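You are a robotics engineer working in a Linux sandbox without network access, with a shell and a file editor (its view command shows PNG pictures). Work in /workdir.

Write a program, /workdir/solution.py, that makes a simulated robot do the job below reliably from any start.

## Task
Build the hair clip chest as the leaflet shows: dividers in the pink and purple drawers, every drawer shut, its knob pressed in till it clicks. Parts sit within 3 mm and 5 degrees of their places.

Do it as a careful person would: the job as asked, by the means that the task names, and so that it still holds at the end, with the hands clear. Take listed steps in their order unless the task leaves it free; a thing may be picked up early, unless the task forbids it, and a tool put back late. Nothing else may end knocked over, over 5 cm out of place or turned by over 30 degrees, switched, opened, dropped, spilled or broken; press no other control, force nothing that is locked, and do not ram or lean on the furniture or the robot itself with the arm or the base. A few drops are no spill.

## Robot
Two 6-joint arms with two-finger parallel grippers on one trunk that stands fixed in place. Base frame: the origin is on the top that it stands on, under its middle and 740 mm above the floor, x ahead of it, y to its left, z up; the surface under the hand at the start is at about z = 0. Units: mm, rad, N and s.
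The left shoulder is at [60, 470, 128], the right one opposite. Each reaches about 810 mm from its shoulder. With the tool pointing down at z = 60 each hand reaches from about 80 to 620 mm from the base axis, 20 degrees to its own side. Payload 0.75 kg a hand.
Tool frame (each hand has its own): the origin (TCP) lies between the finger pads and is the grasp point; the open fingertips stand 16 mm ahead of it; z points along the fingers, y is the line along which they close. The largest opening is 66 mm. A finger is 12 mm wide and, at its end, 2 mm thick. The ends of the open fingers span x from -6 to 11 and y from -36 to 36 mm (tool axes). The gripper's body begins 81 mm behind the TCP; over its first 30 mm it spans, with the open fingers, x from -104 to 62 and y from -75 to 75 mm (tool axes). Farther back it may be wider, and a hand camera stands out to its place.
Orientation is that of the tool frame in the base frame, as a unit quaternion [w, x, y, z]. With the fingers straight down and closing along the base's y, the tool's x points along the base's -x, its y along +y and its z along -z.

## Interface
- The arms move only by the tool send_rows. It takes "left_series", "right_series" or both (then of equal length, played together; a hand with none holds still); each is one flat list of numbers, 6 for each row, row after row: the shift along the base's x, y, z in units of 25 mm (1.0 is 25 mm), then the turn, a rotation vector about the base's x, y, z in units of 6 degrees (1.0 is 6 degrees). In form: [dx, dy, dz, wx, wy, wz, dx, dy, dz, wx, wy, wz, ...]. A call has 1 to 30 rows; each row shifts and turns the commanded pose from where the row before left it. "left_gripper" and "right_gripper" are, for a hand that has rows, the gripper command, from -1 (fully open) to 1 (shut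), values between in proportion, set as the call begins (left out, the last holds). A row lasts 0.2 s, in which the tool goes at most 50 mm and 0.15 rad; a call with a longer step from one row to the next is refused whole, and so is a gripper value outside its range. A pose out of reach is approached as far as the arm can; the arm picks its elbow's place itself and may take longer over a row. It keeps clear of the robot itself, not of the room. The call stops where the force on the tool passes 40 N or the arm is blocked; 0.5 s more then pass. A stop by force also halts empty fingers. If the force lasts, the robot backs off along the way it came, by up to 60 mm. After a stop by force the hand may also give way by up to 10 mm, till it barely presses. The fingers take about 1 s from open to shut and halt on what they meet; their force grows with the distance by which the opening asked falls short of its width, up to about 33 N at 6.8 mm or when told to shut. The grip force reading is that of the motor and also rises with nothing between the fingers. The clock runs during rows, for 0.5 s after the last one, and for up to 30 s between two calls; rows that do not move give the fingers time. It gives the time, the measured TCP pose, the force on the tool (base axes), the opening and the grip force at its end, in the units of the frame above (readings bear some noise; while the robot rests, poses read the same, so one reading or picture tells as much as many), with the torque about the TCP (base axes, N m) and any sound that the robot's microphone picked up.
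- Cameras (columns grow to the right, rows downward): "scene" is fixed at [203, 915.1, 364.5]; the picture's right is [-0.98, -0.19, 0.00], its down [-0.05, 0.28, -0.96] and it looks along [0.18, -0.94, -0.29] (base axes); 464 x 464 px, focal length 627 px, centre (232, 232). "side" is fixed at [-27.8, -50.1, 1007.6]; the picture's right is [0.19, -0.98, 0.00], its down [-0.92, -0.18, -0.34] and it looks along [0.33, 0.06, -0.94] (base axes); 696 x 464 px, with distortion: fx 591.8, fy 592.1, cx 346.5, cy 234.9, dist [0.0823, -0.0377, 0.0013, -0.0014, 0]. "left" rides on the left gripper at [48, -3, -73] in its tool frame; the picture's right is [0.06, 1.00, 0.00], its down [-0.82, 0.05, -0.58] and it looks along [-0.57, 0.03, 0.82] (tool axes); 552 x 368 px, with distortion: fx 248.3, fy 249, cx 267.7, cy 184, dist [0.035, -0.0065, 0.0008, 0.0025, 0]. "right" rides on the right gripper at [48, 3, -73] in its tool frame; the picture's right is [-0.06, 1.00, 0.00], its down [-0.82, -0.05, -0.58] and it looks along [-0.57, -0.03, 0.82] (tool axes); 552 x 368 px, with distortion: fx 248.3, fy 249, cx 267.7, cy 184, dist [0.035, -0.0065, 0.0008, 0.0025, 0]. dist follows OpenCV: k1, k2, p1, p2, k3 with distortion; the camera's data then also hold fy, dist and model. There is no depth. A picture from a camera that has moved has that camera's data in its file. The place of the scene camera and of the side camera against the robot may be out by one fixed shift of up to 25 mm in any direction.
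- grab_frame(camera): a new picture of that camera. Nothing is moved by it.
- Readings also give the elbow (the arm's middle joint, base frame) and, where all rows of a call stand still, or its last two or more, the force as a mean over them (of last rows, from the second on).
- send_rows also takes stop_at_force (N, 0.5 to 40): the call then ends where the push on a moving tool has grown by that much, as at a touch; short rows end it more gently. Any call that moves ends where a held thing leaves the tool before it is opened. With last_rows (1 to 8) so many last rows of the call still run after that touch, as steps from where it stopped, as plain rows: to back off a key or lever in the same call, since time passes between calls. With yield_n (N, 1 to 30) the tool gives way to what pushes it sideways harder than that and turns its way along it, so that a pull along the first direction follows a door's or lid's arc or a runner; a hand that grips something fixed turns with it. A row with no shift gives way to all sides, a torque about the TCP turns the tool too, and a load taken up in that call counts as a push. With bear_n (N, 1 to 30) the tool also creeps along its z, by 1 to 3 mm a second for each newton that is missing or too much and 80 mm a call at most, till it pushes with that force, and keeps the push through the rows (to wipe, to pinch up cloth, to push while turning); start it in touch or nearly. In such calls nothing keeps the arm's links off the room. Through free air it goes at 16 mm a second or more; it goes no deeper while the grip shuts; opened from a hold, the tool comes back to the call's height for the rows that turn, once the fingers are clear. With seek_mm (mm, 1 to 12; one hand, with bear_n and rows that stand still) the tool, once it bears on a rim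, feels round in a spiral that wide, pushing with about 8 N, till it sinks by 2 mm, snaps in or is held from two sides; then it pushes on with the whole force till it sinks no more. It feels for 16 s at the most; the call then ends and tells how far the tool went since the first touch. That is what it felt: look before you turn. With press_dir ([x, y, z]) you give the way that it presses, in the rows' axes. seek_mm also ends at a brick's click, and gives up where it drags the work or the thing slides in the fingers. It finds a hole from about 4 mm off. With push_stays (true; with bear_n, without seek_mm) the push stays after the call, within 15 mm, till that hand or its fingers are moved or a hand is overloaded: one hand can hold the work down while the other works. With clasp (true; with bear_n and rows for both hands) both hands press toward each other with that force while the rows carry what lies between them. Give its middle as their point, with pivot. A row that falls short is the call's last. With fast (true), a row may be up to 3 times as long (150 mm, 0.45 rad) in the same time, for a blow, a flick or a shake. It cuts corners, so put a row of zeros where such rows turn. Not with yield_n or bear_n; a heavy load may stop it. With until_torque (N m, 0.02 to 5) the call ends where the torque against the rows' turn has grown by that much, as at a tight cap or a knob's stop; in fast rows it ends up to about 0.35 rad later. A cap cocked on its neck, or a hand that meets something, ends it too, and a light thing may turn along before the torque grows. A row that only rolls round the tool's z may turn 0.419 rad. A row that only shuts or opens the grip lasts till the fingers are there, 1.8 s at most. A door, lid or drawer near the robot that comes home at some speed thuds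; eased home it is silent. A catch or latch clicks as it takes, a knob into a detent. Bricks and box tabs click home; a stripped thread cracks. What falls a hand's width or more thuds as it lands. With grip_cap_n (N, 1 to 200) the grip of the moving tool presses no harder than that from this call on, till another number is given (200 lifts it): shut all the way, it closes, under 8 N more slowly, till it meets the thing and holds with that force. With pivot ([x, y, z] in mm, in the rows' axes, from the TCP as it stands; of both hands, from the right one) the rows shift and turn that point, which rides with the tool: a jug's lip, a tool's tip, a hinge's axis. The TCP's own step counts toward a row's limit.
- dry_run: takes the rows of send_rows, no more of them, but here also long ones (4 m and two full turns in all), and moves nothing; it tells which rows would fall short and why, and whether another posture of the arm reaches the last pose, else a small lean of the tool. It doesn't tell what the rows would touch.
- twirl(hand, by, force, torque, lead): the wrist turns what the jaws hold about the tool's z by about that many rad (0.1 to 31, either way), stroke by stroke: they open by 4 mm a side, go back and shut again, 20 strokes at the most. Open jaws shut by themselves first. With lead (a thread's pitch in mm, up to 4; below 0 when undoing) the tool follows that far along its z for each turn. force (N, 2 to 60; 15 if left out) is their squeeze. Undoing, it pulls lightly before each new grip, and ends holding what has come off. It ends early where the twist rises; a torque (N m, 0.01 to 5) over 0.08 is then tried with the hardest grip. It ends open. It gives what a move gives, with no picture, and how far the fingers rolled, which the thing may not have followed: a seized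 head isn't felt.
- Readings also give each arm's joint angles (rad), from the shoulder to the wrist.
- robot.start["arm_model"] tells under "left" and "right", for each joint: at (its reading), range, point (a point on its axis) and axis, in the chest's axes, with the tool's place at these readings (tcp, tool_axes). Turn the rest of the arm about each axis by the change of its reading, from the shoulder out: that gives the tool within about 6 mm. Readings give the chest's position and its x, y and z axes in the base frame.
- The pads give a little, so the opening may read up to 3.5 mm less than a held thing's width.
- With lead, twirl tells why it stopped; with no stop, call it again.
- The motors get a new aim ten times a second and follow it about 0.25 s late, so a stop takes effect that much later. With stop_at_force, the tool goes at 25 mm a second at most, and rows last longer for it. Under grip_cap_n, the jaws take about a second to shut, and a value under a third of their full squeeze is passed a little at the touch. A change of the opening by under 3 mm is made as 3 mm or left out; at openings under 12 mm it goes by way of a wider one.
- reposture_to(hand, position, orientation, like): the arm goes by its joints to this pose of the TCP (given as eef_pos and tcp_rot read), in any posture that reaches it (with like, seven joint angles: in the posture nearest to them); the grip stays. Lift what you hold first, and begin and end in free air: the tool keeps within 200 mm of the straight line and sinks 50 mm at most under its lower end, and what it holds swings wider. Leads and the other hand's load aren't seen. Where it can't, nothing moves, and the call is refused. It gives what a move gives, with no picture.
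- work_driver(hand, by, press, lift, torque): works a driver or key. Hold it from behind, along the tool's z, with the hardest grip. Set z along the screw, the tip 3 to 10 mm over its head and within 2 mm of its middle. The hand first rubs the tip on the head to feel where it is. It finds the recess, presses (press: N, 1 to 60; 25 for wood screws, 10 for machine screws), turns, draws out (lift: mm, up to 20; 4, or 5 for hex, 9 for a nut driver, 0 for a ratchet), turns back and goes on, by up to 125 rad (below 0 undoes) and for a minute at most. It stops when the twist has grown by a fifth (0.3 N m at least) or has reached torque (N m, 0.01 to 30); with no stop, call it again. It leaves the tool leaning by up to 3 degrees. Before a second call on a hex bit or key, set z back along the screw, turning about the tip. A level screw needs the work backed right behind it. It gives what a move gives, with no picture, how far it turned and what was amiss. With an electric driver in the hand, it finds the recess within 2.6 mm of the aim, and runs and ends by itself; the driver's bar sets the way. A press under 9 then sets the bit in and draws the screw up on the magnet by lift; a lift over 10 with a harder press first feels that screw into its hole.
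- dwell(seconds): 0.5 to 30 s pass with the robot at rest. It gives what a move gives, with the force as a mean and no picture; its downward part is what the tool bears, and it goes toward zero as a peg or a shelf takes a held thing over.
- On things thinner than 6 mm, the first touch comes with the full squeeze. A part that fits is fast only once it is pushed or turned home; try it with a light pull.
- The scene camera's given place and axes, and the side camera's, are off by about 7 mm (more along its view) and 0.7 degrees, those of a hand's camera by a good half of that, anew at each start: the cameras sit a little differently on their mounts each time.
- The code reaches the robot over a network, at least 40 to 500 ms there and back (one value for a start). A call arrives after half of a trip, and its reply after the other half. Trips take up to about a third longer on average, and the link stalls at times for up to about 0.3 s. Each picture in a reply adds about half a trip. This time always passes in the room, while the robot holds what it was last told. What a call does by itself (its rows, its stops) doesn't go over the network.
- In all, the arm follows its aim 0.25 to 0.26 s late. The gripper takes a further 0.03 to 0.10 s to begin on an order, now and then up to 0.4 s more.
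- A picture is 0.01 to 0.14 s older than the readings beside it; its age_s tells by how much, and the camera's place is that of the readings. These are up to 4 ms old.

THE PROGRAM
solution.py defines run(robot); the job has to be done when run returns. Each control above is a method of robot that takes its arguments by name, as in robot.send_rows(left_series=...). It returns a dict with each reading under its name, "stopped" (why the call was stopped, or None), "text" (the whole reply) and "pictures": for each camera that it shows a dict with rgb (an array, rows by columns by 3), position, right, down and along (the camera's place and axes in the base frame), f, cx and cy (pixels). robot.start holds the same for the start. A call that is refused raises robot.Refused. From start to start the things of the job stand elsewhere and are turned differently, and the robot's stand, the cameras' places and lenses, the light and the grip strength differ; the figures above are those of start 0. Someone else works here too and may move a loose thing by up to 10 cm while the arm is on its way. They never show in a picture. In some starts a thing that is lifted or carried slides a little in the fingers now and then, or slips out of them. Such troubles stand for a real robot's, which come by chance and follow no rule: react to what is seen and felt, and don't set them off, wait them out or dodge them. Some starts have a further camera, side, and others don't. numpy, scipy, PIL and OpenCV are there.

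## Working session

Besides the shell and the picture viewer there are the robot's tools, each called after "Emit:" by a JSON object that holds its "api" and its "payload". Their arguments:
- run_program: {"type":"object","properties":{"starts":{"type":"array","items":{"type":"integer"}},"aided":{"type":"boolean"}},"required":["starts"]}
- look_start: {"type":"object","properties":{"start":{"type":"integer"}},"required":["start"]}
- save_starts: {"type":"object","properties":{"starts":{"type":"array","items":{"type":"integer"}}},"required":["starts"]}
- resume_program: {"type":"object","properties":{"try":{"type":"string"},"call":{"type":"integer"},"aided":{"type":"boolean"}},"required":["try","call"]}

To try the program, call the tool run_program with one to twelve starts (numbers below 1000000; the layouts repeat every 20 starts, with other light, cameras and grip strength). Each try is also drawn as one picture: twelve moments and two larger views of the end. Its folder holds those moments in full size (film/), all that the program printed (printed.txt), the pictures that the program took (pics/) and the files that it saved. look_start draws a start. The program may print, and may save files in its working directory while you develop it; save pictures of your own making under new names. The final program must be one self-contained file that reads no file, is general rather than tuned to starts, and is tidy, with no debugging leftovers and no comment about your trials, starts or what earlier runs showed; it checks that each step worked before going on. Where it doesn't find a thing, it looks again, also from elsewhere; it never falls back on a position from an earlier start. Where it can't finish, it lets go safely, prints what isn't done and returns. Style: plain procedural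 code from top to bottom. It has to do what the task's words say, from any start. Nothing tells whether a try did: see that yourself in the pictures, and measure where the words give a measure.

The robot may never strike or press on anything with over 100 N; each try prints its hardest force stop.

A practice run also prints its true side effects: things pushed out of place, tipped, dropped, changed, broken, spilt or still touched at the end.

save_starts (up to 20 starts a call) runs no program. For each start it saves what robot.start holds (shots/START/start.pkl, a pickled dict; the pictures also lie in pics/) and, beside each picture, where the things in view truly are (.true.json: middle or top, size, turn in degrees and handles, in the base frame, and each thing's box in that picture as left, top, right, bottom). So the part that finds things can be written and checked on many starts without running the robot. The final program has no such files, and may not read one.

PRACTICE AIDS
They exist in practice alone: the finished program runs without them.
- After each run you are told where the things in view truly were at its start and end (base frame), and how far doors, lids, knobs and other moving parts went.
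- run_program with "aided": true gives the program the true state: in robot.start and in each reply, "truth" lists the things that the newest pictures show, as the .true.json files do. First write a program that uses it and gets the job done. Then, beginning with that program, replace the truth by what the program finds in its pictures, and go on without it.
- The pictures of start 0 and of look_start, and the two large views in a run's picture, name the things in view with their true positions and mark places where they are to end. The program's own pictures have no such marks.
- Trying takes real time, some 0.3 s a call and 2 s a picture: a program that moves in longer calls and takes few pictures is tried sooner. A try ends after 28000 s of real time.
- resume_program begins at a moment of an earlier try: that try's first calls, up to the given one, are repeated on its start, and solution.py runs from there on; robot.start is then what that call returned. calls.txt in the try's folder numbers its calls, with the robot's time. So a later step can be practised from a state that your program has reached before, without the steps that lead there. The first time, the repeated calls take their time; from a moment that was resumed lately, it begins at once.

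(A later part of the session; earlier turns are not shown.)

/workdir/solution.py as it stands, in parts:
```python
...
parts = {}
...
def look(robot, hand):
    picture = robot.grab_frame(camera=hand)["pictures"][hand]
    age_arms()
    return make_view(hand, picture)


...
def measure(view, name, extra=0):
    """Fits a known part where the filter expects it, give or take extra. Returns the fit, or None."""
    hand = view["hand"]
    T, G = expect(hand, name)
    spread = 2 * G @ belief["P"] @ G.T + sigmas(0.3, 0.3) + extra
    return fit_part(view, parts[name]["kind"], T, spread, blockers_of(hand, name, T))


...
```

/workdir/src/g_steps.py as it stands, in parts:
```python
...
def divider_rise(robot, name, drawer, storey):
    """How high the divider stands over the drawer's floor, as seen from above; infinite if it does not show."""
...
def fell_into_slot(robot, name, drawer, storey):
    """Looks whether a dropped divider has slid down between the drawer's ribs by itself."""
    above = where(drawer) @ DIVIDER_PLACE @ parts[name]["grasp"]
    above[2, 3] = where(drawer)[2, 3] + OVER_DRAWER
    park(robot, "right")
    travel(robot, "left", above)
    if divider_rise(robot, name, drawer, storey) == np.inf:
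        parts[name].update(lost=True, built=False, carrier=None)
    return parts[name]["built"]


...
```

```bash
cd /workdir; cat src/f_hands.py
```

```text
# ---------------------------------------------------------------- moving among the parts

PARK = dict(left=shift(250, 300, 230) @ DOWN, right=shift(270, -300, 230) @ DOWN)
BODY = np.array([(x, y, z) for x in np.linspace(-104, 62, 8) for y in np.linspace(-75, 75, 7) for z in (-81, -110)]
                + [(x, y, -62) for x in (30, 64) for y in (-21, 0, 21)]
                + [(x, y, z) for x in (-35, 35) for y in (-35, 35) for z in (-140, -170, -200)])


def other_hand(hand):
    return "left" if hand == "right" else "right"


def held(hand):
    return next((name for name, part in parts.items() if part["hand"] == hand), None)


def clashes(points, margin, but=None):
    """Whether any of the points comes within the margin of a known part."""
    for name in known():
        form, p = shape(parts[name]["kind"]), carry(inverse(where(name)), points)
        if name != but and ((p > form["low"] - margin) & (p < form["high"] + margin)).all(1).any():
            return True
    return False


def cramped(T, name):
    """Whether the gripper at T is behind the robot, or near the table, wall, pole, an arm's foot or another part."""
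    points = carry(T, BODY)
    near_room = (points < (-20, WALL_Y + 10, 13)).any(1)
    near_pole = np.linalg.norm(points[:, :2], axis=1) < np.where(points[:, 2] < 120, 66, 25)
    near_foot = T[2, 3] < 100 and any(norm(T[:2, 3] - arm["places"][0][:2]) < 145 for arm in arms.values())
    return near_room.any() or near_pole.any() or near_foot or clashes(points, np.array([12, 12, 4]), name)


def stop_leaning(robot, hand):
    """Takes the hand off the chest if it holds that down."""
    arm = arms[hand]
    if arm["leaning"] is not None:
        push, arm["leaning"] = arm["leaning"], None
        bear(robot, hand, arm["q"], push, 0 * push)
        move(robot, hand, shift(z=35) @ tool(hand), pace=10)


def travel(robot, hand, goal):
    """Rises till all is clear, crosses by the joints so that the wrist turns the way it can, and comes down to the goal."""
    stop_leaning(robot, hand)
    here, name = tool(hand), held(hand)
    points = np.vstack([BODY, *finger_points(FINGER_HULLS[0], arms[hand]["width"])]
                       + ([carry(parts[name]["pose"], shape(parts[name]["kind"])["edges"][::5, :3])] if name else []))
    for height in np.arange(min(here[2, 3], goal[2, 3]), 330, 15):
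        up, over = (shift(z=max(0.0, height - T[2, 3])) @ T for T in (here, goal))
        rise, end = line(hand, true_joints(hand), [up], 15.0), solve(hand, over)
        if end is None:
            raise Trouble("a pose is out of reach")
        count = int(max(np.abs(end - rise[-1]).max() / 0.11, norm(over[:3, 3] - up[:3, 3]) / 28)) + 2
        across = []
        for f in (1 - np.cos(np.linspace(0, np.pi, count + 1)[1:])) / 4 + np.linspace(0, 0.5, count + 1)[1:]:
            between = rise[-1] + (end - rise[-1]) * f
            T = chain(hand, between)[0]
            raised = solve(hand, shift(z=max(0.0, height - T[2, 3])) @ T, between)
            across.append(off_wall(hand, between if raised is None else raised))
        swept = np.vstack([carry(chain(hand, q)[0], points) for q in rise[-1:] + across])
        if swept[:, 2].min() > 45 and not clashes(swept, np.array([25, 25, 18])):
            break
    drive(robot, hand, [readings_for(hand, off_wall(hand, q)) for q in rise + across + line(hand, end, [goal], 15.0)])


def park(robot, hand):
    if norm(tool(hand)[:3, 3] - PARK[hand][:3, 3]) > 40:
        travel(robot, hand, PARK[hand])


def make_way(robot, hand, point):
    """Parks the other hand, unless that holds the chest down well away from the point."""
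    other = other_hand(hand)
    if arms[other]["leaning"] is None or point[1] < tool(other)[1, 3] + 130:
        park(robot, other)


def grasps(point, turns, leans):
    """Tool poses in a part's axes with the pads at the point, each with a cost: the first lean is the best."""
    return [(shift(*point) @ spin(Z, turn) @ spin(Y, -lean) @ DOWN @ pose(-PAD), abs(lean - leans[0]) / 100)
            for turn in turns for lean in leans]


def easiest(hand, options, *places):
    """The grasp that strains the arm least with the part at and just above these places, and its cost."""
    costs = [cost + strain(hand, *[shift(z=rise) @ T @ G for T in places for rise in (0, 45)]) for G, cost in options]
    return options[int(np.argmin(costs))][0], min(costs)


# ---------------------------------------------------------------- looking for parts

SURVEY_ROWS = (318, 200, 430, 155)


def look_down(robot, hand, point, distance, leans=(0, 15, 30, 45)):
    """A picture from above with the point clear of the fingers, or None if the arm can't get there."""
    options = [(G @ shift(0.325 * distance - 17, 0, -distance), cost + 0.3 * (turn != 0)) for turn in (0, 40, -40, 80, -80)
               for G, cost in grasps((0, 0, 0), (turn,), leans)]
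    costs = [np.inf if cramped(pose(point) @ G, None) else cost + strain(hand, pose(point) @ G) for G, cost in options]
    if min(costs) == np.inf:
        return None
    make_way(robot, hand, point)
    travel(robot, hand, pose(point) @ options[int(np.argmin(costs))][0])
    set_grip(robot, hand, 66)
    return look(robot, hand)


def forget_likes(view, kind):
    """Has the picture's loose parts of this kind's colour made out anew, as a missing part may have passed for one."""
    for name in known():
        part = parts[name]
        part["lost"] = COLOUR[part["kind"]] == COLOUR[kind] and not part["built"] and share_in_view(view, name) > 0.7


def survey(robot, rows, kind=None):
    """Looks the table over in rows, with each hand on its own side, till a part of the kind is found.

    The drawers' side comes first. They show how high things stand, which tells the wooden parts apart.
    """
    for hand in arms:
        park(robot, hand)
    for x in rows:
        for hand, lanes in (("right", (-370, -215, -60)), ("left", (370, 215, 60))):
            for y in lanes:
                view = look_down(robot, hand, (x, y, 0), 220, (-10, 5, 20, 35))
                if view and kind:
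                    forget_likes(view, kind)
                if view:
                    take_stock(view)
                if kind and loose(kind):
                    return


def look_for(robot, hand, kind, point, distance):
    """Looks at a point, with the other hand if need be. Returns the parts of the kind that it makes out afresh."""
    view = look_down(robot, hand, point, distance) or look_down(robot, other_hand(hand), point, distance)
    if not view:
        return []
    for name in loose(kind):
        parts[name]["lost"] = share_in_view(view, name) > 0.7 and not sight(view, name, (0,))
    others = loose(kind)
    discover(view, [kind])
    return [name for name in loose(kind) if name not in others]


def find(robot, hand, kind):
    """A loose part of the kind, freshly made out from close above. One that has strayed comes first."""
    for tries in range(6):
        seen = []
        if kind in strays:
            spot = strays.pop(kind)
            for ahead in (0, -90, 70):
                seen = seen or look_for(robot, hand, kind, spot + ahead * X, 240)
        if not loose(kind):
            survey(robot, SURVEY_ROWS, kind)
        if loose(kind):
            name = min(seen or loose(kind), key=lambda name: norm(where(name)[:2, 3] - (250, 0)))
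            spot = np.mean(bounds(kind, where(name)), axis=0)
            lose(name)
            seen = look_for(robot, hand, kind, spot, max(130, 2.1 * norm(shape(kind)["high"][:2])) * (1 + 0.1 * tries))
            # Near the picture's rim, a standing knob may pass for a lying one.
            seen = [other for other in seen if kind != "knob" or norm(where(other)[:3, 3] - spot) < 50]
            if seen:
                del strays[kind]
                return min(seen, key=lambda other: norm(where(other)[:3, 3] - spot))
        elif tries:
            break
        suspect(kind)
    raise Trouble("no loose " + kind + " part is to be seen")


def sight_all(robot, hand, *names):
    """Takes a picture and measures the parts in it. Returns those that did not show."""
    view = look(robot, hand)
    return [name for name in names if not sight(view, name)]


def must_see(robot, hand, *names):
    """Measures the parts, if need be again from higher up. A loose one that does not show counts as lost."""
    unseen = sight_all(robot, hand, *names)
    if unseen:
        move(robot, hand, shift(z=15) @ tool(hand), pace=8)
        unseen = sight_all(robot, hand, *unseen)
    for name in unseen:
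        if not parts[name]["built"] and not parts[name]["hand"]:
            lose(name)
            suspect(parts[name]["kind"])
        raise Trouble(name + " is not where it was")


# ---------------------------------------------------------------- taking and placing

# Per kind: grasps, the width between the pads, and the opening on the way in.
GRIPS = dict(base=(grasps((0, 0, PLINTH + STOREY - 16), (90, -90), (0, 15, -15, 25, -25, 35, -35)), 6, 34),
             tier=(grasps((0, 0, STOREY - 14), (90,), (0, 10, 20, 30, 40)), 6, 30),
             top=(grasps((0, 0, 30), (180,), (-20, -30, -40)), 12, 30),
             divider=(grasps((0, 0, 25), (90,), (0, 10, 20, 30, 40)), 49, 62),
             knob=(grasps((0, 0, 16), (0,), (45, 52)), 15, 25),
             **dict.fromkeys(DRAWERS, (grasps((0, -34, 18), (90,), (0, 10, -10, 20)), 56, 66)))
# Grasps for shifting a knob that lies too awkwardly for those, and one that stands on its head.
SPARE_KNOB_GRASPS = [(shift(-1, 0, 14) @ spin(X, askew) @ G, cost + abs(askew) / 50) for askew in (0, 35, -35)
                     for turn, way in ((0, 1), (180, -1))
                     for G, cost in grasps((0, 0, 0), (turn,), way * np.array((90, 70, 110, 52, 126, 130)))]
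SPARE_KNOB_GRASPS += grasps((-3, 0, 14), (0, 10, -10), (143, 141)) + grasps((-1, 0, 14), (180,), (-143,))
# How a lying knob may be tipped about the rim of its head, and still fall back when it is let go.
PIN_UP = shift(7.5, 0, 19) @ spin(Y, 18) @ shift(-7.5, 0, -19)
SIDE_STEPS = ((0, 0), (0, 0), (1, 0), (-1, 0), (0, 1), (0, -1), (1, 1), (-1, -1), (1, -1), (-1, 1),
              (2, 0), (-2, 0), (0, 2), (0, -2))


def grip_holds(hand):
    return -3.8 < arms[hand]["width"] - arms[hand]["gripped"] < 1.5


def swung(name):
    """Whether a held part has turned far from how it was taken."""
    return (parts[name]["grasp"] @ parts[name]["pose"])[2, 2] < np.cos(np.radians(20))


def choose_grasp(hands, name, options, *places):
    """The hand and the grasp that take a part to the places most easily, if need be by another of its like sides."""
    kind, choices = parts[name]["kind"], [(np.inf, None, None, shift())]
    slant = 0.25 if kind == "knob" else 0.35
    for side in LIKE_SIDES.get(kind, [shift()]):
        T = where(name) @ side
        roomy = [(G, cost) for G, cost in options if abs((T @ G)[2, 1]) < slant and not cramped(T @ G, name)]
        turned = kind == "top" and abs(wrap(heading(T) - heading(places[0]))) > 90
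        for hand in hands:
            reached = [(G, cost) for G, cost in roomy if solve(hand, T @ G @ shift(z=-65)) is not None]
            if reached:
                G, cost = easiest(hand, reached, T, *places)
                choices.append((cost + turned, hand, G, side))
    _, hand, G, side = min(choices, key=lambda choice: choice[0])
    respin(name, side)
    return hand, G


def take_hold(hand, name, G):
    """Enters a part as held: the pads centre it and square it, and leave the rest as it stood."""
    if parts[name]["racked"]:
        racks.setdefault(parts[name]["kind"], where(name)[:3, 3])
    parts[name].update(origin=where(name), grasp=G, racked=False)
    G = nudge(G, step_to(G, inverse(where(name)) @ tool(hand)) * (1, 0, 1, 0, 1, 0))
    A = adjoint(G @ pose(PAD))
    put(name, inverse(G), A @ sigmas(np.array([1.0, 0.5, 1.0]), np.array([2.0, 2.0, 1.5])) @ A.T, hand=hand)


def choose_rest(view, name):
    """Tells rests apart that look alike from above: a knob level or on its collar, a drawer facing this way or that."""
    T = where(name)
    if parts[name]["kind"] == "knob":
        middle, turns, margin = shift(z=14), [spin(unit(np.cross(Z, T[2, :3])), -25 if T[2, 2] > 0.2 else 25)], 1
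    else:
        middle, turns, margin = shift(z=DRAWER_HEIGHT / 2), [spin(axis, 180) for axis in (X, Y, Z)], 6
    best, merit = shift(), merit_of(measure(view, name, play(name, 1))) + margin
    for side in [middle @ turn @ inverse(middle) for turn in turns]:
        respin(name, side)
        other = merit_of(measure(view, name, play(name, 1)))
        log('  rest', merit, other)
        respin(name, inverse(side))
        if other > merit:
            best, merit = side, other
    respin(name, best)


def rake(robot, hand, goal):
    """Where a finger has landed on a rack, draws the knob between the open fingers sideways till both can sink.

    Returns how far they stay short of the grasp.
    """
    middle = np.mean([part["origin"][:3, 3] for part in parts.values()
                      if part["kind"] in ("divider", "knob") and "origin" in part], axis=0)
    away = 17 if (goal[:3, 3] - middle) @ goal[:3, 1] > 0 else -17
    lightly = shift(z=tool(hand)[2, 3] - goal[2, 3] - 1)
    for aside in (goal @ shift(y=away), goal @ shift(y=-away)):
        press(robot, hand, goal, lightly @ goal, lightly @ aside, aside)
        goal, miss = aside, settle(robot, hand, aside, 1.2, PAD)
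        log('  raked', step_to(tool(hand), goal))
        if miss < 4:
            break
    return miss


def pick(robot, hand, name, G, width, opening):
    """Looks at the part twice on the way in, grips it, checks the grip and lifts it, unless it is the base."""
    make_way(robot, hand, where(name)[:3, 3])
    travel(robot, hand, where(name) @ G @ shift(z=-65))
    set_grip(robot, hand, 66)
    fallen = parts[name]["kind"] == "knob" and not parts[name]["racked"]
    if fallen and where(name)[2, 2] > -0.7:
        choose_rest(look(robot, hand), name)
    must_see(robot, hand, name)
    set_grip(robot, hand, opening)
    move(robot, hand, where(name) @ G @ shift(z=-26), pace=12)
    must_see(robot, hand, name)
    goal = where(name) @ G
    arms[hand].update(way_out=[goal @ shift(z=-40)], gripped=width)
    move(robot, hand, goal @ shift(z=-20), goal, pace=7)
    miss = settle(robot, hand, goal, 0.9, PAD)
    log('  pick miss', name, step_to(tool(hand), goal) * [1, 1, 1, 57, 57, 57])
    if miss > 4 and fallen and goal[2, 2] < -0.9:
        miss = rake(robot, hand, goal)
    if miss > 4.5:
        move(robot, hand, arms[hand]["way_out"].pop(), pace=8)
        raise Blocked("something is in the way of " + name)
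    set_grip(robot, hand, 0)
    if not grip_holds(hand):
        set_grip(robot, hand, opening)
        raise Trouble("the grip on " + name + " failed")
    take_hold(hand, name, G)
    arms[hand]["way_out"] = []
    # A fallen knob may lie under those in the chest, so it leaves the way that the fingers came.
    if fallen:
        move(robot, hand, shift(z=12) @ tool(hand), shift(z=12) @ tool(hand) @ shift(z=-55), pace=6)
    elif name != "base":
        move(robot, hand, shift(z=25) @ tool(hand), pace=6)


def spare_place():
    """A free place before the chest where a drawer can stand."""
    places = [where("base") @ shift(x, -150) for x in (0, -50, 50)]
    return min(places, key=lambda place: clashes(place[None, :3, 3], 25))


def within_reach(hand, name, T):
    """Whether the hand can work on the part at T, coming from above or along its fingers."""
    return not cramped(T, name) and strain(hand, T, shift(z=45) @ T, T @ shift(z=-65)) < np.inf


def knob_places(name):
    """Free places before the chest for a lying knob, with costs, the best first.

    At no cost the left hand can take it from there for its drawer, even if it has rolled round a little.
    """
    places = []
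    for x, y in ((-110, -175), (-180, -190), (-50, -180)):
        spot = where("base") @ shift(x, y, 7.5)
        if not clashes(spot[None, :3, 3], 25, name):
            ring = [spot @ spin(Z, turn) @ spin(Y, -90) @ spin(Z, 180) for turn in range(-30, 330, 15)]
            awkward = np.array([not any(within_reach("left", name, T @ G) for G, _ in GRIPS["knob"][0]) for T in ring])
            costs = 2 * awkward + np.roll(awkward, 1) + np.roll(awkward, -1)
            places += [(T @ tilt, cost) for tilt in (shift(), PIN_UP) for T, cost in zip(ring, costs)]
    return sorted(places, key=lambda place: place[1])


def knob_place(hand, name, G, places):
    """The first of the places, with its cost, where the hand can lay the knob down with the grasp."""
    return next(((T, cost) for T, cost in places if within_reach(hand, name, T @ G)), (parts[name].get("origin"), np.inf))


def plan_knob_shift(name):
    """The hand and the grip that can take a knob as it rests, and lay it at the best of its free places."""
    places = knob_places(name)
    ways = [(knob_place(hand, name, G, places)[1], hand, G, cost) for hand in arms for G, cost in SPARE_KNOB_GRASPS]
    for most in (0, 4):
        for hand in arms:
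            G = choose_grasp([hand], name, [way[2:] for way in ways if way[0] <= most and way[1] == hand])[1]
            if G is not None:
                return hand, (G, *GRIPS["knob"][1:])
    return None, None


def spare_drawer_grips():
    """Ways to take a drawer however it rests: by its front wall, across its width at either end, or across its height."""
    grips = [(G, 6, 26) for G, _ in grasps((0, -44, 27), (0, 180), (0, 20, -20))]
    for side in (1, -1):
        for way in (1, -1):
            leans = way * np.array((35, 45, 55, 0, 90, 125, 135, 145, 180))
            grips += [(G, 6, 26) for G, _ in grasps((8 * side, -44, 27), (90 - 90 * side * way,), leans[:3])]
            grips += [(G, 56, 66) for G, _ in grasps((0, -34 * side, 17), (90 * side * way,), leans)]
        grips += [(spin(Y, 90 * side) @ G, 34, 56) for G, _ in grasps((-17 * side, -42, 14), (90, -90), (0, 25, -25))]
    return grips


def plan_regrasp(name):
    """The first of the few easy moves that bring a drawer upright to the spare place: its hand, grip and place."""
    spot = spare_place()
    rests = [shift()] + TIPPED_RESTS + [rest @ spin(Z, 180) for rest in TIPPED_RESTS[:2]]
    places = [spot @ spin(Z, turn) @ rest for rest in rests for turn in range(0, 360, 45)]
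    ways = [(hand, grip) for hand in arms for grip in spare_drawer_grips()]
    costs = np.full((len(places) + 1, len(ways)), np.inf)
    for i, place in enumerate(places + [where(name)]):
        for k, (hand, (G, width, _)) in enumerate(ways):
            T = place @ G
            if T[2, 2] < -0.5 and abs(T[2, 1]) < 0.35 and not cramped(T, name):
                costs[i, k] = 1 + width / 100 + strain(hand, T, T @ shift(z=-65), shift(z=45) @ T)
    moves = costs[:, None] + costs[None, :-1]
    to_go = np.where(np.arange(len(places)) == 0, 0, np.inf)
    for _ in range(3):
        to_go = np.minimum(to_go, (moves[:-1].min(2) + to_go).min(1))
    totals = moves[-1] + to_go[:, None]
    i, k = np.unravel_index(totals.argmin(), totals.shape)
    log('  plan', totals.min(), i, k)
    return (*ways[k], places[i]) if totals[i, k] < np.inf else (None, None, None)


def look_from_beside(robot, name):
    """Makes sure which way a tipped drawer faces."""
    T = where(name)
    middle, facing = carry(T, (0, 0, DRAWER_HEIGHT / 2)), T[:3, 1 if T[2, 2] < -0.7 else 2]
    aside = np.copysign(80, -facing[0] * facing[1]) * Y
    for point in (middle + aside, middle - aside):
        view = look_down(robot, "left" if middle[1] > 100 else "right", point, 200)
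        if view and share_in_view(view, name) > 0.7:
            note(view, name, 0, measure(view, name))
            choose_rest(view, name)
            return


def shift_aside(robot, name):
    """Takes a drawer or a knob any way that it can be reached, and puts it down in the open."""
    hand, place = None, where(name)
    if parts[name]["kind"] in DRAWERS:
        if where(name)[2, 2] < 0.7:
            look_from_beside(robot, name)
        hand, grip, place = plan_regrasp(name)
    elif parts[name]["kind"] == "knob":
        hand, grip = plan_knob_shift(name)
    if hand is None:
        raise Trouble(name + " is out of reach")
    log('  aside', name, hand, where(name)[:3].ravel(), place[:3].ravel(), grip[1])
    pick(robot, hand, name, *grip)
    parts[name]["origin"] = place
    set_down(robot, hand)


def fetch(robot, hand, kind, *places):
    """Finds a part of the kind that is to go to the places and picks it up, unless the hand holds one as it should."""
    options, width, opening = GRIPS[kind]
    for other in arms:
        name = held(other)
        ready = name and other == hand and any((G == parts[name]["grasp"]).all() for G, _ in options)
        if name and (not ready or (kind == "knob" and (sight_all(robot, hand, name) or swung(name)))):
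            set_down(robot, other)
    for _ in range(4):
        if held(hand):
            return held(hand)
        name = find(robot, hand, kind)
        G = choose_grasp([hand], name, options, *places)[1]
        try:
            if G is None:
                raise Blocked("there is no room for the hand at " + name)
            pick(robot, hand, name, G, width, opening)
        except Blocked:
            shift_aside(robot, name)
    if not held(hand):
        raise Trouble("no " + kind + " part can be taken")
    return held(hand)


def holding(name, place):
    """The tool pose that has the held part at the place."""
    return place @ inverse(parts[name]["pose"])


def offset(name, place, point=(0, 0, 0)):
    """How far a point of the part is from where the place has it, in the place's axes."""
    return carry(inverse(place) @ where(name), point) - point


def line_up(robot, hand, name, mouth, way, side_step, point=(0, 0, 0)):
    """Brings the held part just before the mouth of its seat, or a step to the side of that.

    way is the direction that leads in, in the part's axes. Returns a function that gives the tool's pose with the
    part so many mm in.
    """
    aside = 0.7 * np.array(side_step) @ [axis for axis in (X, Y, Z) if abs(axis @ way) < 0.5]
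    settle(robot, hand, holding(name, mouth @ pose(aside - 2.5 * way)), 0.45, carry(parts[name]["pose"], point))
    before, stand = tool(hand), offset(name, mouth, point)
    log('  before', stand, turn_of(inverse(mouth) @ where(name)) * 57.3, aside)
    miss = stand - aside + 2.5 * way
    if norm(miss - way * max(0.0, miss @ way)) > 4.5:
        raise Trouble(name + " can't be lined up")
    return lambda depth: pose(mouth[:3, :3] @ (aside + depth * way - stand)) @ before


def work_in(robot, hand, name, at, way, watch, eye=None, point=(0, 0, 0), push=5.5, depth=2.2, force=0):
    """Pushes the held part into its seat, at least by the depth; at() is its pose at the mouth.

    Before each push the camera of the hand named eye measures the parts to watch.
    """
    for side_step in SIDE_STEPS:
        if name in sight_all(robot, eye or hand, *watch):
            raise Trouble(name + " is not where it was")
        along, load = line_up(robot, hand, name, at(), way, side_step, point), force * at()[:3, :3] @ way
        press(robot, hand, tool(hand), along(push))
        log('  pressed', offset(name, at(), point))
        if force:
            bear(robot, hand, arms[hand]["q"], 0 * load, load)
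            log('  borne', offset(name, at(), point))
        if offset(name, at(), point) @ way > depth:
            return
        if force:
            bear(robot, hand, arms[hand]["q"], load, 0 * load)
        press(robot, hand, tool(hand), along(-4), pace=3)
    raise Trouble(name + " does not go in")


def set_down(robot, hand):
    """Puts the held part down: a knob in the open, any other at its origin."""
    name = held(hand)
    place, G = parts[name]["origin"], parts[name]["grasp"]
    if parts[name]["kind"] == "knob":
        place = knob_place(hand, name, G, knob_places(name))[0]
    goal = place @ G
    goal[2, 3] += max(0.0, place[2, 3] - (goal @ parts[name]["pose"])[2, 3])
    make_way(robot, hand, place[:3, 3])
    travel(robot, hand, shift(z=30) @ goal)
    press(robot, hand, shift(z=30) @ goal, goal, pace=5)
    set_grip(robot, hand, min(66, arms[hand]["width"] + 18))
    put(name, place, sigmas(3, 3))
    lose(name)
    move(robot, hand, tool(hand) @ shift(z=-50), pace=10)


def back_out(robot, hand):
    """Notes a dropped part, leaves the work the way the hand came, and makes sure of the arm's command."""
    arm, name = arms[hand], held(hand)
    way_out, arm["way_out"] = arm["way_out"], []
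    if name:
        take_readings(robot.dwell(seconds=1))
    if name and not grip_holds(hand):
        lose(name)
        suspect(parts[name]["kind"])
    if arm["leaning"] is None:
        move(robot, hand, *way_out or [shift(z=15) @ tool(hand)], pace=8)
        take_command(robot, hand)


def recover(robot, afresh):
    """After trouble: backs both hands out, trusts the filter less, and puts held parts down to begin afresh."""
    for hand in arms:
        distrust(hand, 0.003)
    for action in (back_out, set_down) if afresh else (back_out,):
        for hand in arms:
            try:
                if action is back_out or (held(hand) and parts[held(hand)]["kind"] != "divider"):
                    action(robot, hand)
            except (Trouble, robot.Refused) as trouble:
                print("Trouble:", trouble)
```

```bash
cd /workdir; python3 - <<'E'
p='src/g_steps.py'
s=open(p).read()
old='''    if divider_rise(robot, name, drawer, storey) == np.inf:
        parts[name].update(lost=True, built=False, carrier=None)
'''
new='''    fit = divider_rise(robot, name, drawer, storey) < np.inf and measure(look(robot, "left"), name)
    if not fit or fit["quality"] < 0.55:
        parts[name].update(lost=True, built=False, carrier=None)
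'''
assert old in s
open(p,'w').write(s.replace(old,new))
E
python3 dev/final.py; cp solution.py final_084.py; rm -rf src_084; cp -r src src_084; diff final_082.py final_084.py; ls dev | head -100; cat dev/x15.py; cat dev/mk.sh
```

```text
unused top ['run']
2251 lines; longest 125
1032a1033,1037
> def dropped(kind):
>     """The lost parts of the kind that a hand has held before."""
>     return [name for name in lost(kind) if "origin" in parts[name]]
> 
> 
1861a1867,1893
> # The hand's height over a drawer's foot when it looks at the divider's slot.
> OVER_DRAWER = 71
> 
> 
> def divider_rise(robot, name, drawer, storey):
>     """How high the divider stands over the drawer's floor, as seen from above; infinite if it does not show."""
>     set_grip(robot, "left", 62)
>     view = look(robot, "left")
>     if not (sight(view, storey) and sight(view, drawer)):
>         raise Trouble(drawer + " is not where it was")
>     attach(name, drawer, DIVIDER_PLACE, sigmas(np.array([0.2, 0.2, 4]), 0.7))
>     seen = sight(view, name, (0,))
>     return offset(name, where(drawer) @ DIVIDER_PLACE)[2] if seen else np.inf
> 
> 
> def fell_into_slot(robot, name, drawer, storey):
>     """Looks whether a dropped divider has slid down between the drawer's ribs by itself."""
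>     above = where(drawer) @ DIVIDER_PLACE @ parts[name]["grasp"]
>     above[2, 3] = where(drawer)[2, 3] + OVER_DRAWER
>     park(robot, "right")
>     travel(robot, "left", above)
>     fit = divider_rise(robot, name, drawer, storey) < np.inf and measure(look(robot, "left"), name)
>     if not fit or fit["quality"] < 0.55:
>         parts[name].update(lost=True, built=False, carrier=None)
>     return parts[name]["built"]
> 
> 
1868a1901,1903
>     for name in dropped("divider"):
>         if not held(hand) and fell_into_slot(robot, name, drawer, storey):
>             return name
1891,1901d1925
< def divider_rise(robot, name, drawer, storey):
<     """How high the divider stands over the drawer's floor, as seen from above; infinite if it does not show."""
<     set_grip(robot, "left", 62)
<     view = look(robot, "left")
<     if not (sight(view, storey) and sight(view, drawer)):
<         raise Trouble(drawer + " is not where it was")
<     attach(name, drawer, DIVIDER_PLACE, sigmas(np.array([0.2, 0.2, 4]), 0.7))
<     seen = sight(view, name, (0,))
<     return offset(name, where(drawer) @ DIVIDER_PLACE)[2] if seen else np.inf
< 
< 
1905c1929
<     above = shift(z=where(drawer)[2, 3] + 71 - tool(hand)[2, 3]) @ tool(hand)
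---
>     above = shift(z=where(drawer)[2, 3] + OVER_DRAWER - tool(hand)[2, 3]) @ tool(hand)
1987,1988c2011,2012
<     for name in lost(kind):
<         if "origin" in parts[name] and not held(hand):
---
>     for name in dropped(kind):
>         if not held(hand):
__pycache__
an2.py
an3.py
an4.py
an5.py
an_move.py
ask1.py
ask2.py
ask3.py
bench.py
bench2.py
bench3.py
brief.py
bt1.py
bt1_0.pkl
bt1_1.pkl
bt2.py
bt3.py
bund.py
cal1.pkl
cal1.py
cal2.py
col1.py
crop.py
dbg.py
dry.py
dry.sh
ed.py
final.py
fing1.py
fing2.pkl
fing2.py
fing3.py
fit1.pkl
fit1.py
fit2.pkl
fit2.py
fit2d.pkl
fit2t.pkl
fr1.py
fr2.py
fr3.py
fr4.py
fr5.py
fr6.py
g1.py
g2.py
g3.py
headchk.py
headchk2.py
headmap.py
k1.py
k10.py
k11.py
k12.py
k13.py
k14.py
k15.py
k16.py
k17.py
k18.py
k2.py
k20.py
k21.py
k22.py
k23.py
k24.py
k3.py
k30.py
k31.py
k32.py
k33.py
k34.py
k35.py
k36.py
k37.py
k38.py
k39.py
k4.py
k40.py
k41.py
k42.py
k5.py
k6.py
k7.py
k8.py
k9.py
knobmap.py
lib.py
mk.sh
mshow.py
p1.py
p2.py
p3.py
p4.py
p5.py
p6.py
pics.py
plot.py
rect1.py
RESUME=('042_start95',32)
UNTIL=None
class Halt(BaseException): pass
_attempt,_run,_take=attempt,run,take_command
DONE=[];STEP=[0]
def attempt(robot,step,*a):
    k=STEP[0];STEP[0]+=1
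    if k<len(DONE): return DONE[k]
    r=_attempt(robot,step,*a);DONE.append(r)
    log('== %d %s %s at call %d t=%.0f cpu=%.0f'%(k,step.__name__,r,robot.n,robot.t,time.process_time()))
    pickle.dump(dict(arms=arms,parts=parts,belief=belief,strays=strays,n=robot.n,done=DONE),open('cp_%d.pk'%k,'wb'))
    if k==UNTIL: raise Halt
    return r
def run(robot):
    try:
        if robot.start['t']>1:
            path='/workdir/runs/%s/cp_%d.pk'%RESUME
            robot=resume(robot,path);DONE.extend(pickle.load(open(path,'rb'))['done'])
            try: build(robot,list(range(9)))
            except (Trouble,robot.Refused) as e: print('Not done',e)
            attempt(robot,clear_hands)
        else: _run(Proxy(robot))
    except Halt: pass
UNTIL=9
N=dict(pick=0,work=0);_pick,_work=pick,work_in
def slip(robot):
    set_grip(robot,'left',53);move(robot,'left',shift(z=25)@tool('left'),pace=6);set_grip(robot,'left',0)
    log('== staged',N);raise Trouble('staged drop')
def pick(robot,hand,name,*a):
    _pick(robot,hand,name,*a)
    if name.startswith('divider'):
        N['pick']+=1
        if N['pick'] in (1,3):
            T=tool(hand);set_grip(robot,hand,62);move(robot,hand,shift(z=40)@T);set_grip(robot,hand,0);log('== staged rack');raise Trouble('staged drop')
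_move=move
def move(robot,hand,*g,**k):
    f=sys._getframe(1)
    if f.f_code is _pick.__code__ and held(hand) and held(hand).startswith('divider') and N['pick'] in (0,2): return
    _move(robot,hand,*g,**k)
def work_in(robot,hand,name,*a,**k):
    _work(robot,hand,name,*a,**k)
    if name.startswith('divider'):
        N['work']+=1
        if N['work'] in (2,3): slip(robot)
#!/bin/bash
cd /workdir; cat src/[a-y]_*.py dev/dbg.py dev/$1.py | sed 's/quality=matched.sum() \/ edge\["size"\].sum())/quality=matched.sum() \/ edge["size"].sum(), kind=kind, pixels=pixels, matched=matched \/ edge["size"])/' > solution.py; python3 -m py_compile solution.py
```

```bash
cd /workdir; bash dev/mk.sh x15
```

```text
(no output)
```

Emit:
{"api": "run_program", "payload": {"starts": [283,290]}}

```text
start 283: the program ran to its end; ended at 520 s after 284 calls; force stops 0; side effects: none; picture: runs/084_start283/film.png
truly, at the start (base frame, mm): clip chest base middle [403.0, 19.0, 32.0], turned -83.0 degrees; chest tier middle [307.0, 385.0, 27.0], turned -90.0 degrees; chest tier middle [439.0, 385.0, 27.0], turned -90.0 degrees; chest top middle [454.0, 228.0, 22.0], turned -90.0 degrees; purple chest drawer middle [426.0, -240.0, 21.0], turned -95.0 degrees; white drawer divider middle [366.0, 283.0, 19.0], turned 0.0 degrees; purple chest drawer middle [314.0, -144.0, 21.0], turned -95.0 degrees; white drawer divider middle [366.0, 248.0, 19.0], turned 0.0 degrees; green chest drawer middle [299.0, -315.0, 21.0], turned -95.0 degrees; green chest drawer middle [434.0, -154.0, 21.0], turned -95.0 degrees; pink chest drawer middle [307.0, -230.0, 21.0], turned -95.0 degrees; white drawer divider middle [366.0, 213.0, 19.0], turned 0.0 degrees; pink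 chest drawer middle [419.0, -326.0, 21.0], turned -95.0 degrees; white drawer divider middle [366.0, 178.0, 19.0], turned 0.0 degrees; drawer knob middle [275.0, 270.0, 16.0], turned 90.0 degrees; drawer knob middle [275.0, 230.0, 16.0], turned 90.0 degrees
truly, at the end (base frame, mm): clip chest base middle [348.0, -5.0, 32.0], turned -90.0 degrees; chest tier middle [307.0, 385.0, 27.0], turned -90.0 degrees; chest tier middle [439.0, 385.0, 27.0], turned -90.0 degrees; chest top middle [454.0, 228.0, 22.0], turned -90.0 degrees; purple chest drawer middle [346.0, -36.0, 39.0], turned -90.0 degrees; white drawer divider middle [366.0, 283.0, 19.0], turned 0.0 degrees; purple chest drawer middle [345.0, 27.0, 39.0], turned -90.0 degrees; white drawer divider middle [366.0, 248.0, 19.0], turned 0.0 degrees; green chest drawer middle [299.0, -315.0, 21.0], turned -95.0 degrees; green chest drawer middle [434.0, -154.0, 21.0], turned -95.0 degrees; pink chest drawer middle [307.0, -230.0, 21.0], turned -95.0 degrees; white drawer divider middle [349.0, -37.0, 40.0], turned -90.0 degrees; pink chest drawer middle [419.0, -326.0, 21.0], turned -95.0 degrees; white drawer divider middle [348.0, 27.0, 40.0], turned -90.0 degrees; drawer knob middle [275.0, 270.0, 16.0], turned 90.0 degrees; drawer knob middle [275.0, 230.0, 16.0], turned 90.0 degrees
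Trouble: stopped in row 5 (right hand): the held thing left the tool; the commanded pose is now the measured one
Trouble: staged drop
Trouble: staged drop
Trouble: staged drop
Trouble: staged drop

start 290: the program ran to its end; ended at 851 s after 438 calls; force stops 1, the hardest at 45 N; side effects: none; picture: runs/084_start290/film.png
truly, at the start (base frame, mm): clip chest base middle [390.0, -69.0, 32.0], turned -167.0 degrees; chest tier middle [307.0, 285.0, 27.0], turned -90.0 degrees; chest tier middle [439.0, 285.0, 27.0], turned -90.0 degrees; chest top middle [454.0, 128.0, 22.0], turned -90.0 degrees; purple chest drawer middle [439.0, -347.0, 21.0], turned -90.0 degrees; white drawer divider middle [366.0, 183.0, 19.0], turned 0.0 degrees; purple chest drawer middle [319.0, -260.0, 21.0], turned -90.0 degrees; white drawer divider middle [366.0, 148.0, 19.0], turned 0.0 degrees; green chest drawer middle [318.0, -432.0, 21.0], turned -90.0 degrees; green chest drawer middle [439.0, -261.0, 21.0], turned -90.0 degrees; pink chest drawer middle [319.0, -346.0, 21.0], turned -90.0 degrees; white drawer divider middle [366.0, 113.0, 19.0], turned 0.0 degrees; pink chest drawer middle [438.0, -433.0, 21.0], turned -90.0 degrees; white drawer divider middle [366.0, 78.0, 19.0], turned 0.0 degrees; drawer knob middle [275.0, 170.0, 16.0], turned 90.0 degrees; drawer knob middle [275.0, 130.0, 16.0], turned 90.0 degrees
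truly, at the end (base frame, mm): clip chest base middle [404.0, -48.0, 32.0], turned -99.0 degrees; chest tier middle [308.0, 290.0, 27.0], turned -90.0 degrees; chest tier middle [440.0, 289.0, 27.0], turned -90.0 degrees; chest top middle [454.0, 132.0, 22.0], turned -90.0 degrees; purple chest drawer middle [313.0, -70.0, 42.0], turned -33.0 degrees; white drawer divider middle [366.0, 188.0, 19.0], turned 0.0 degrees; purple chest drawer middle [406.0, -17.0, 39.0], turned -100.0 degrees; white drawer divider middle [326.0, -144.0, 2.0], turned -23.0 degrees; green chest drawer middle [318.0, -432.0, 21.0], turned -90.0 degrees; green chest drawer middle [439.0, -261.0, 21.0], turned -90.0 degrees; pink chest drawer middle [319.0, -346.0, 21.0], turned -90.0 degrees; white drawer divider middle [314.0, -69.0, 45.0], turned 147.0 degrees; pink chest drawer middle [438.0, -433.0, 21.0], turned -90.0 degrees; white drawer divider middle [409.0, -17.0, 40.0], turned -99.0 degrees; drawer knob middle [275.0, 175.0, 16.0], turned 90.0 degrees; drawer knob middle [275.0, 135.0, 16.0], turned 90.0 degrees
Trouble: staged drop
Trouble: staged drop
Trouble: staged drop
Trouble: staged drop
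Trouble: stopped in row 3 (left hand): the force on the tool passed its limit at 45 N (the readings are from after the stop); the commanded pose is now the measured one
Trouble: purple 1 is not where it was
Trouble: stopped in row 7 (left hand): the held thing left the tool; the commanded pose is now the measured one
Trouble: purple 1 is not where it was
Trouble: purple 1 is not where it was
Not done: their dividers, first tier, green drawers, second tier, pink drawers, their dividers, top, knobs
```

```bash
cd /workdir/runs/084_start290; ls | head -30; grep -n "" log.txt 2>/dev/null | sed -n '1,400p' | grep -v "^[0-9]*:    " | cut -c1-170 | tail -90
```

```text
0006.jpg
0006.pkl
0008.jpg
0008.pkl
0010.jpg
0010.pkl
0013.jpg
0013.pkl
0015.jpg
0015.pkl
0017.jpg
0017.pkl
0019.jpg
0019.pkl
0022.jpg
0022.pkl
0024.jpg
0024.pkl
0027.jpg
0027.pkl
0039.jpg
0039.pkl
0041.jpg
0041.pkl
0043.jpg
0043.pkl
0045.jpg
0045.pkl
0050.jpg
0050.pkl
```

View /workdir/runs/084_start290/film.png

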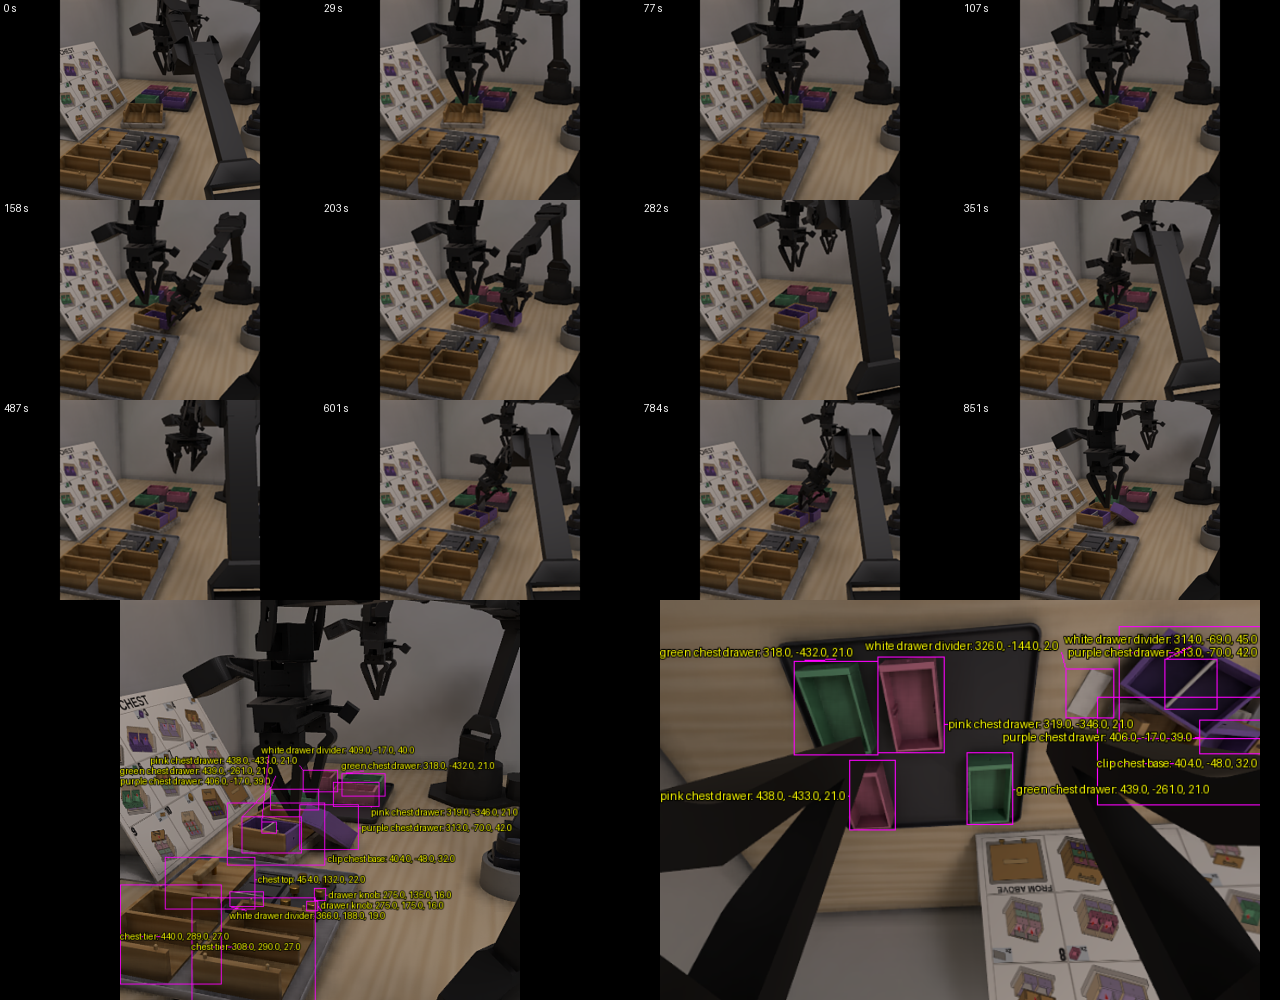

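```bash
cd /workdir/runs/084_start290; ls | grep -v -E "^[0-9]+\.(jpg|pkl)"; f=$(ls *.txt *.log 2>/dev/null); echo $f; grep -n -E "==|TROUBLE|  end|  in |divider" $(ls | grep -E "log") | cut -c1-170 | sed -n '1,400p' | awk '/staged/{f=1} f' | head -90
```

```text
calls.txt
cp_0.pk
cp_1.pk
cp_2.pk
cp_3.pk
cp_4.pk
cp_5.pk
cp_6.pk
cp_7.pk
cp_9.pk
film
film.png
out.txt
pics
printed.txt
solution.py
calls.txt out.txt printed.txt
```

```bash
cd /workdir/runs/084_start290; grep -n -E "==|TROUBLE|  end|  in |divider" out.txt | cut -c1-170 | awk '/staged/{f=1} f' | head -70; echo; grep -n -E "==|TROUBLE|  end|  in |divider" ../084_start283/out.txt | cut -c1-170 | awk '/staged/{f=1} f' | grep -B1 -A2 "  end"
```

```text
152:== staged rack
153:TROUBLE staged drop
160:    [115 l] divider 4 s0 q0.10 n5 chi7 [ 0.46  0.25  0.86 -0.65  0.67  0.19]
161:  end False [0. 0. 0.] [0. 0. 0.]
163:    [118 l] divider 1 s0 q0.92 n16 chi10 [ 3.78  0.28  1.26 -0.09 -0.22  0.01]
164:    [118 l] divider 2 s0 q0.79 n10 chi2 [ 0.58  0.2  -0.33 -0.03 -0.01 -0.05]
165:    [118 l] divider 3 s0 q0.82 n14 chi5 [-0.79  0.05 -0.45  0.04 -0.05 -0.21]
166:    [118 l] divider 4 s-1 q0.94 n15 chi1 [-3.27 -0.41  0.27 -0.01 -0.01  0.05]
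168:    [120 l] divider 1 s0 q0.89 n22 chi7 [ 1.82 -0.21 -0.44 -0.01  0.11 -0.24]
169:    [120 l] divider 2 s0 q0.79 n19 chi3 [ 0.06 -0.13 -0.59  0.05 -0.05 -0.14]
170:    [120 l] divider 3 s0 q0.78 n18 chi1 [ 0.16 -0.03 -0.13 -0.09 -0.03 -0.07]
171:    [120 l] divider 4 s-1 q0.96 n22 chi2 [ 0.65  0.35 -1.5   0.01  0.01  0.14]
173:    [122 l] divider 4 s0 q0.92 n32 chi3 [ 0.97  1.06 -0.54 -0.23  0.13 -0.03]
175:    [125 l] divider 4 s0 q0.89 n42 chi1 [ 0.18  0.03  0.26 -0.54  0.15 -0.06]
178:  pick miss divider 4 [-0.18  0.28  0.11  0.06  0.12 -0.04]
184:    [130 l] divider 4 s0 q0.94 n58 chi1 [-0.13  1.04  0.81  1.3   0.59  0.32]
189:    [132 l] divider 4 s0 q0.90 n55 chi0 [ 0.    0.09 -0.07  0.02  0.18  0.14]
204:    [138 l] divider 4 s0 q0.92 n56 chi0 [ 0.01  0.1  -0.11  0.01 -0.01  0.03]
215:== staged {'pick': 2, 'work': 2}
216:TROUBLE staged drop
223:    [153 l] divider 4 s0 q0.94 n52 chi1 [-0.09  0.3  -0.86  0.17 -0.03 -0.02]
224:  end True [-0.03  0.08 -0.47] [ 0.16 -0.11 -0.04]
225:== 6 put_divider divider 4 at call 154 t=348 cpu=37
230:    [156 l] divider 4 s0 q0.96 n52 chi1 [-0.1   0.26 -0.82  0.22 -0.12 -0.1 ]
231:  end True [-0.05  0.08 -0.52] [ 0.19 -0.16 -0.09]
232:== 7 seat_divider None at call 156 t=351 cpu=38
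234:    [159 l] divider 2 s0 q0.87 n12 chi13 [ 3.26 -1.55 -1.67 -0.21 -0.22  0.08]
237:    [163 l] divider 1 s0 q0.91 n20 chi3 [ 0.83 -0.48  0.34  0.02  0.12 -0.12]
238:    [163 l] divider 2 s0 q0.76 n19 chi22 [ 1.61 -0.56  0.24  0.03 -0.05 -0.01]
239:    [163 l] divider 3 s0 q0.91 n21 chi20 [-0.73  0.83 -0.72  0.02  0.03 -0.08]
241:    [165 l] divider 2 s0 q0.90 n21 chi13 [ 2.71  0.46 -1.38 -0.1  -0.14  0.19]
242:    [165 l] divider 3 s0 q0.86 n21 chi3 [ 0.12 -0.37  0.14 -0.17 -0.03  0.23]
243:    [165 l] divider 1 s-1 q0.97 n22 chi1 [ 1.09  0.38 -0.36  0.01 -0.01 -0.89]
245:    [167 l] divider 1 s0 q0.92 n35 chi8 [ 3.24  1.25  0.01 -0.29 -0.41 -0.39]
247:    [170 l] divider 1 s0 q0.91 n45 chi2 [ 0.22 -0.11  0.19 -0.46 -0.    0.07]
254:  pick miss divider 1 [ 0.    0.33 -0.07  0.15  0.05 -0.03]
256:== staged rack
257:TROUBLE staged drop
265:    [186 l] divider 1 s0 q0.30 n19 chi14 [-0.07  0.97  6.49 -1.55  0.1   0.02]
266:  end False [0. 0. 0.] [0. 0. 0.]
268:    [189 l] divider 2 s0 q0.94 n16 chi2 [ 1.32  0.68 -0.68 -0.01 -0.14  0.01]
269:    [189 l] divider 3 s0 q0.89 n15 chi3 [ 0.44 -0.11  0.14 -0.01  0.06  0.16]
270:    [189 l] divider 1 s-1 q0.95 n15 chi0 [-4.75 -1.37  0.33  0.01 -0.01  3.53]
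272:    [191 l] divider 2 s0 q0.91 n23 chi2 [ 0.82 -0.39 -0.64 -0.01 -0.02  0.06]
273:    [191 l] divider 3 s0 q0.87 n22 chi2 [ 0.01 -0.27  0.22 -0.17 -0.14 -0.05]
274:    [191 l] divider 1 s-1 q0.96 n22 chi1 [-2.02 -0.23 -0.09 -0.   -0.02  0.17]
276:    [193 l] divider 1 s0 q0.92 n35 chi1 [ 0.72  0.29  0.49 -0.16 -0.12 -0.13]
278:    [196 l] divider 1 s0 q0.87 n43 chi2 [ 0.44  0.08  0.24 -0.43 -0.01 -0.14]
287:  pick miss divider 1 [ 0.84 -0.39  0.12  0.15  0.04 -0.32]
293:    [205 l] divider 1 s0 q0.87 n62 chi0 [-0.15  0.29  0.06  0.3  -0.44 -0.16]
298:    [207 l] divider 1 s0 q0.88 n62 chi0 [0.01 0.02 0.09 0.28 0.18 0.07]
309:== staged {'pick': 4, 'work': 3}
310:TROUBLE staged drop
318:    [222 l] divider 1 s0 q0.36 n12 chi15 [ 0.05 -0.11 -7.35  0.17  1.7  -1.97]
319:  end False [0. 0. 0.] [0. 0. 0.]
322:    [227 l] divider 3 s0 q0.83 n17 chi3 [ 0.81  0.15  0.58 -0.03 -0.03  0.14]
325:    [231 l] divider 2 s0 q0.91 n23 chi3 [0.58 1.14 0.03 0.04 0.   0.01]
326:    [231 l] divider 1 s-1 q0.96 n22 chi2 [-0.85 -0.01 -0.34 -0.02  0.01  1.72]
328:    [233 l] divider 1 s0 q0.95 n37 chi1 [ 0.37  0.75  0.62 -0.14 -0.02 -0.01]
330:    [236 l] divider 1 s0 q0.91 n45 chi1 [ 0.05 -0.37  0.05 -0.37 -0.02 -0.06]
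337:  pick miss divider 1 [-0.61  0.16 -0.45 -0.07  0.02  0.  ]
343:    [244 l] divider 1 s0 q0.90 n61 chi7 [-0.18  0.11  1.51 -3.7   0.08  0.19]
349:    [246 l] divider 1 s0 q0.91 n63 chi59 [-0.14 -0.28 -1.44 -0.61 -0.5  -1.06]
350:    moved divider 1 0.5
366:    [253 l] divider 1 s0 q0.84 n57 chi52 [0.13 1.47 0.4  4.14 0.02 0.2 ]
367:    moved divider 1 0.5
379:    [258 l] divider 1 s0 q0.86 n58 chi35 [-0.06 -1.41  0.08 -2.99 -0.04  0.17]
380:    moved divider 1 0.5
399:    [266 l] divider 1 s0 q0.85 n57 chi34 [-0.04  1.39  0.06  2.91  0.05 -0.17]
400:    moved divider 1 0.5

207:    [147 l] divider 1 s0 q0.11 n6 chi18 [-0.14  0.99  5.4  -1.91  0.02  0.15]
208:  end False [0. 0. 0.] [0. 0. 0.]
210:    [150 l] divider 2 s0 q0.91 n16 chi0 [ 0.17  0.38  0.03  0.03 -0.    0.09]
211:    [150 l] divider 3 s0 q0.93 n16 chi1 [-0.1  -0.18 -0.16  0.   -0.02 -0.05]
--
332:    [214 l] divider 1 s0 q0.95 n48 chi1 [-0.23  0.06 -0.94  0.19 -0.13 -0.2 ]
333:  end True [-0.1  -0.01 -0.74] [ 0.17 -0.32 -0.18]
334:== 6 put_divider divider 1 at call 215 t=408 cpu=61
339:    [217 l] divider 1 s0 q0.95 n46 chi1 [-0.23  0.   -0.93  0.18 -0.17 -0.22]
340:  end True [-0.1  -0.04 -0.74] [ 0.19 -0.32 -0.19]
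341:== 7 seat_divider None at call 217 t=410 cpu=62
343:    [220 l] divider 2 s0 q0.88 n19 chi6 [ 2.61 -0.59  1.09 -0.02 -0.16 -0.04]
--
375:    [247 l] divider 4 s0 q0.31 n21 chi23 [-0.36  0.71 15.62 -0.91 -0.08  0.9 ]
376:  end False [0. 0. 0.] [0. 0. 0.]
378:    [250 l] divider 2 s0 q0.94 n16 chi1 [ 0.46  0.76  0.04  0.06 -0.03  0.14]
379:    [250 l] divider 3 s0 q0.95 n16 chi1 [ 0.09  0.01 -0.   -0.06 -0.   -0.04]
--
425:    [281 l] divider 4 s0 q0.93 n56 chi2 [ 0.07  0.47 -0.09  0.41  0.15  0.08]
426:  end True [0.05 0.14 0.25] [0.33 0.17 0.06]
427:== 8 put_divider divider 4 at call 282 t=518 cpu=66
432:    [284 l] divider 4 s0 q0.95 n55 chi3 [ 0.09  0.65 -0.57  0.11  0.17  0.14]
433:  end True [ 0.06  0.2  -0.03] [0.08 0.18 0.1 ]
434:== 9 seat_divider None at call 284 t=520 cpu=67
```

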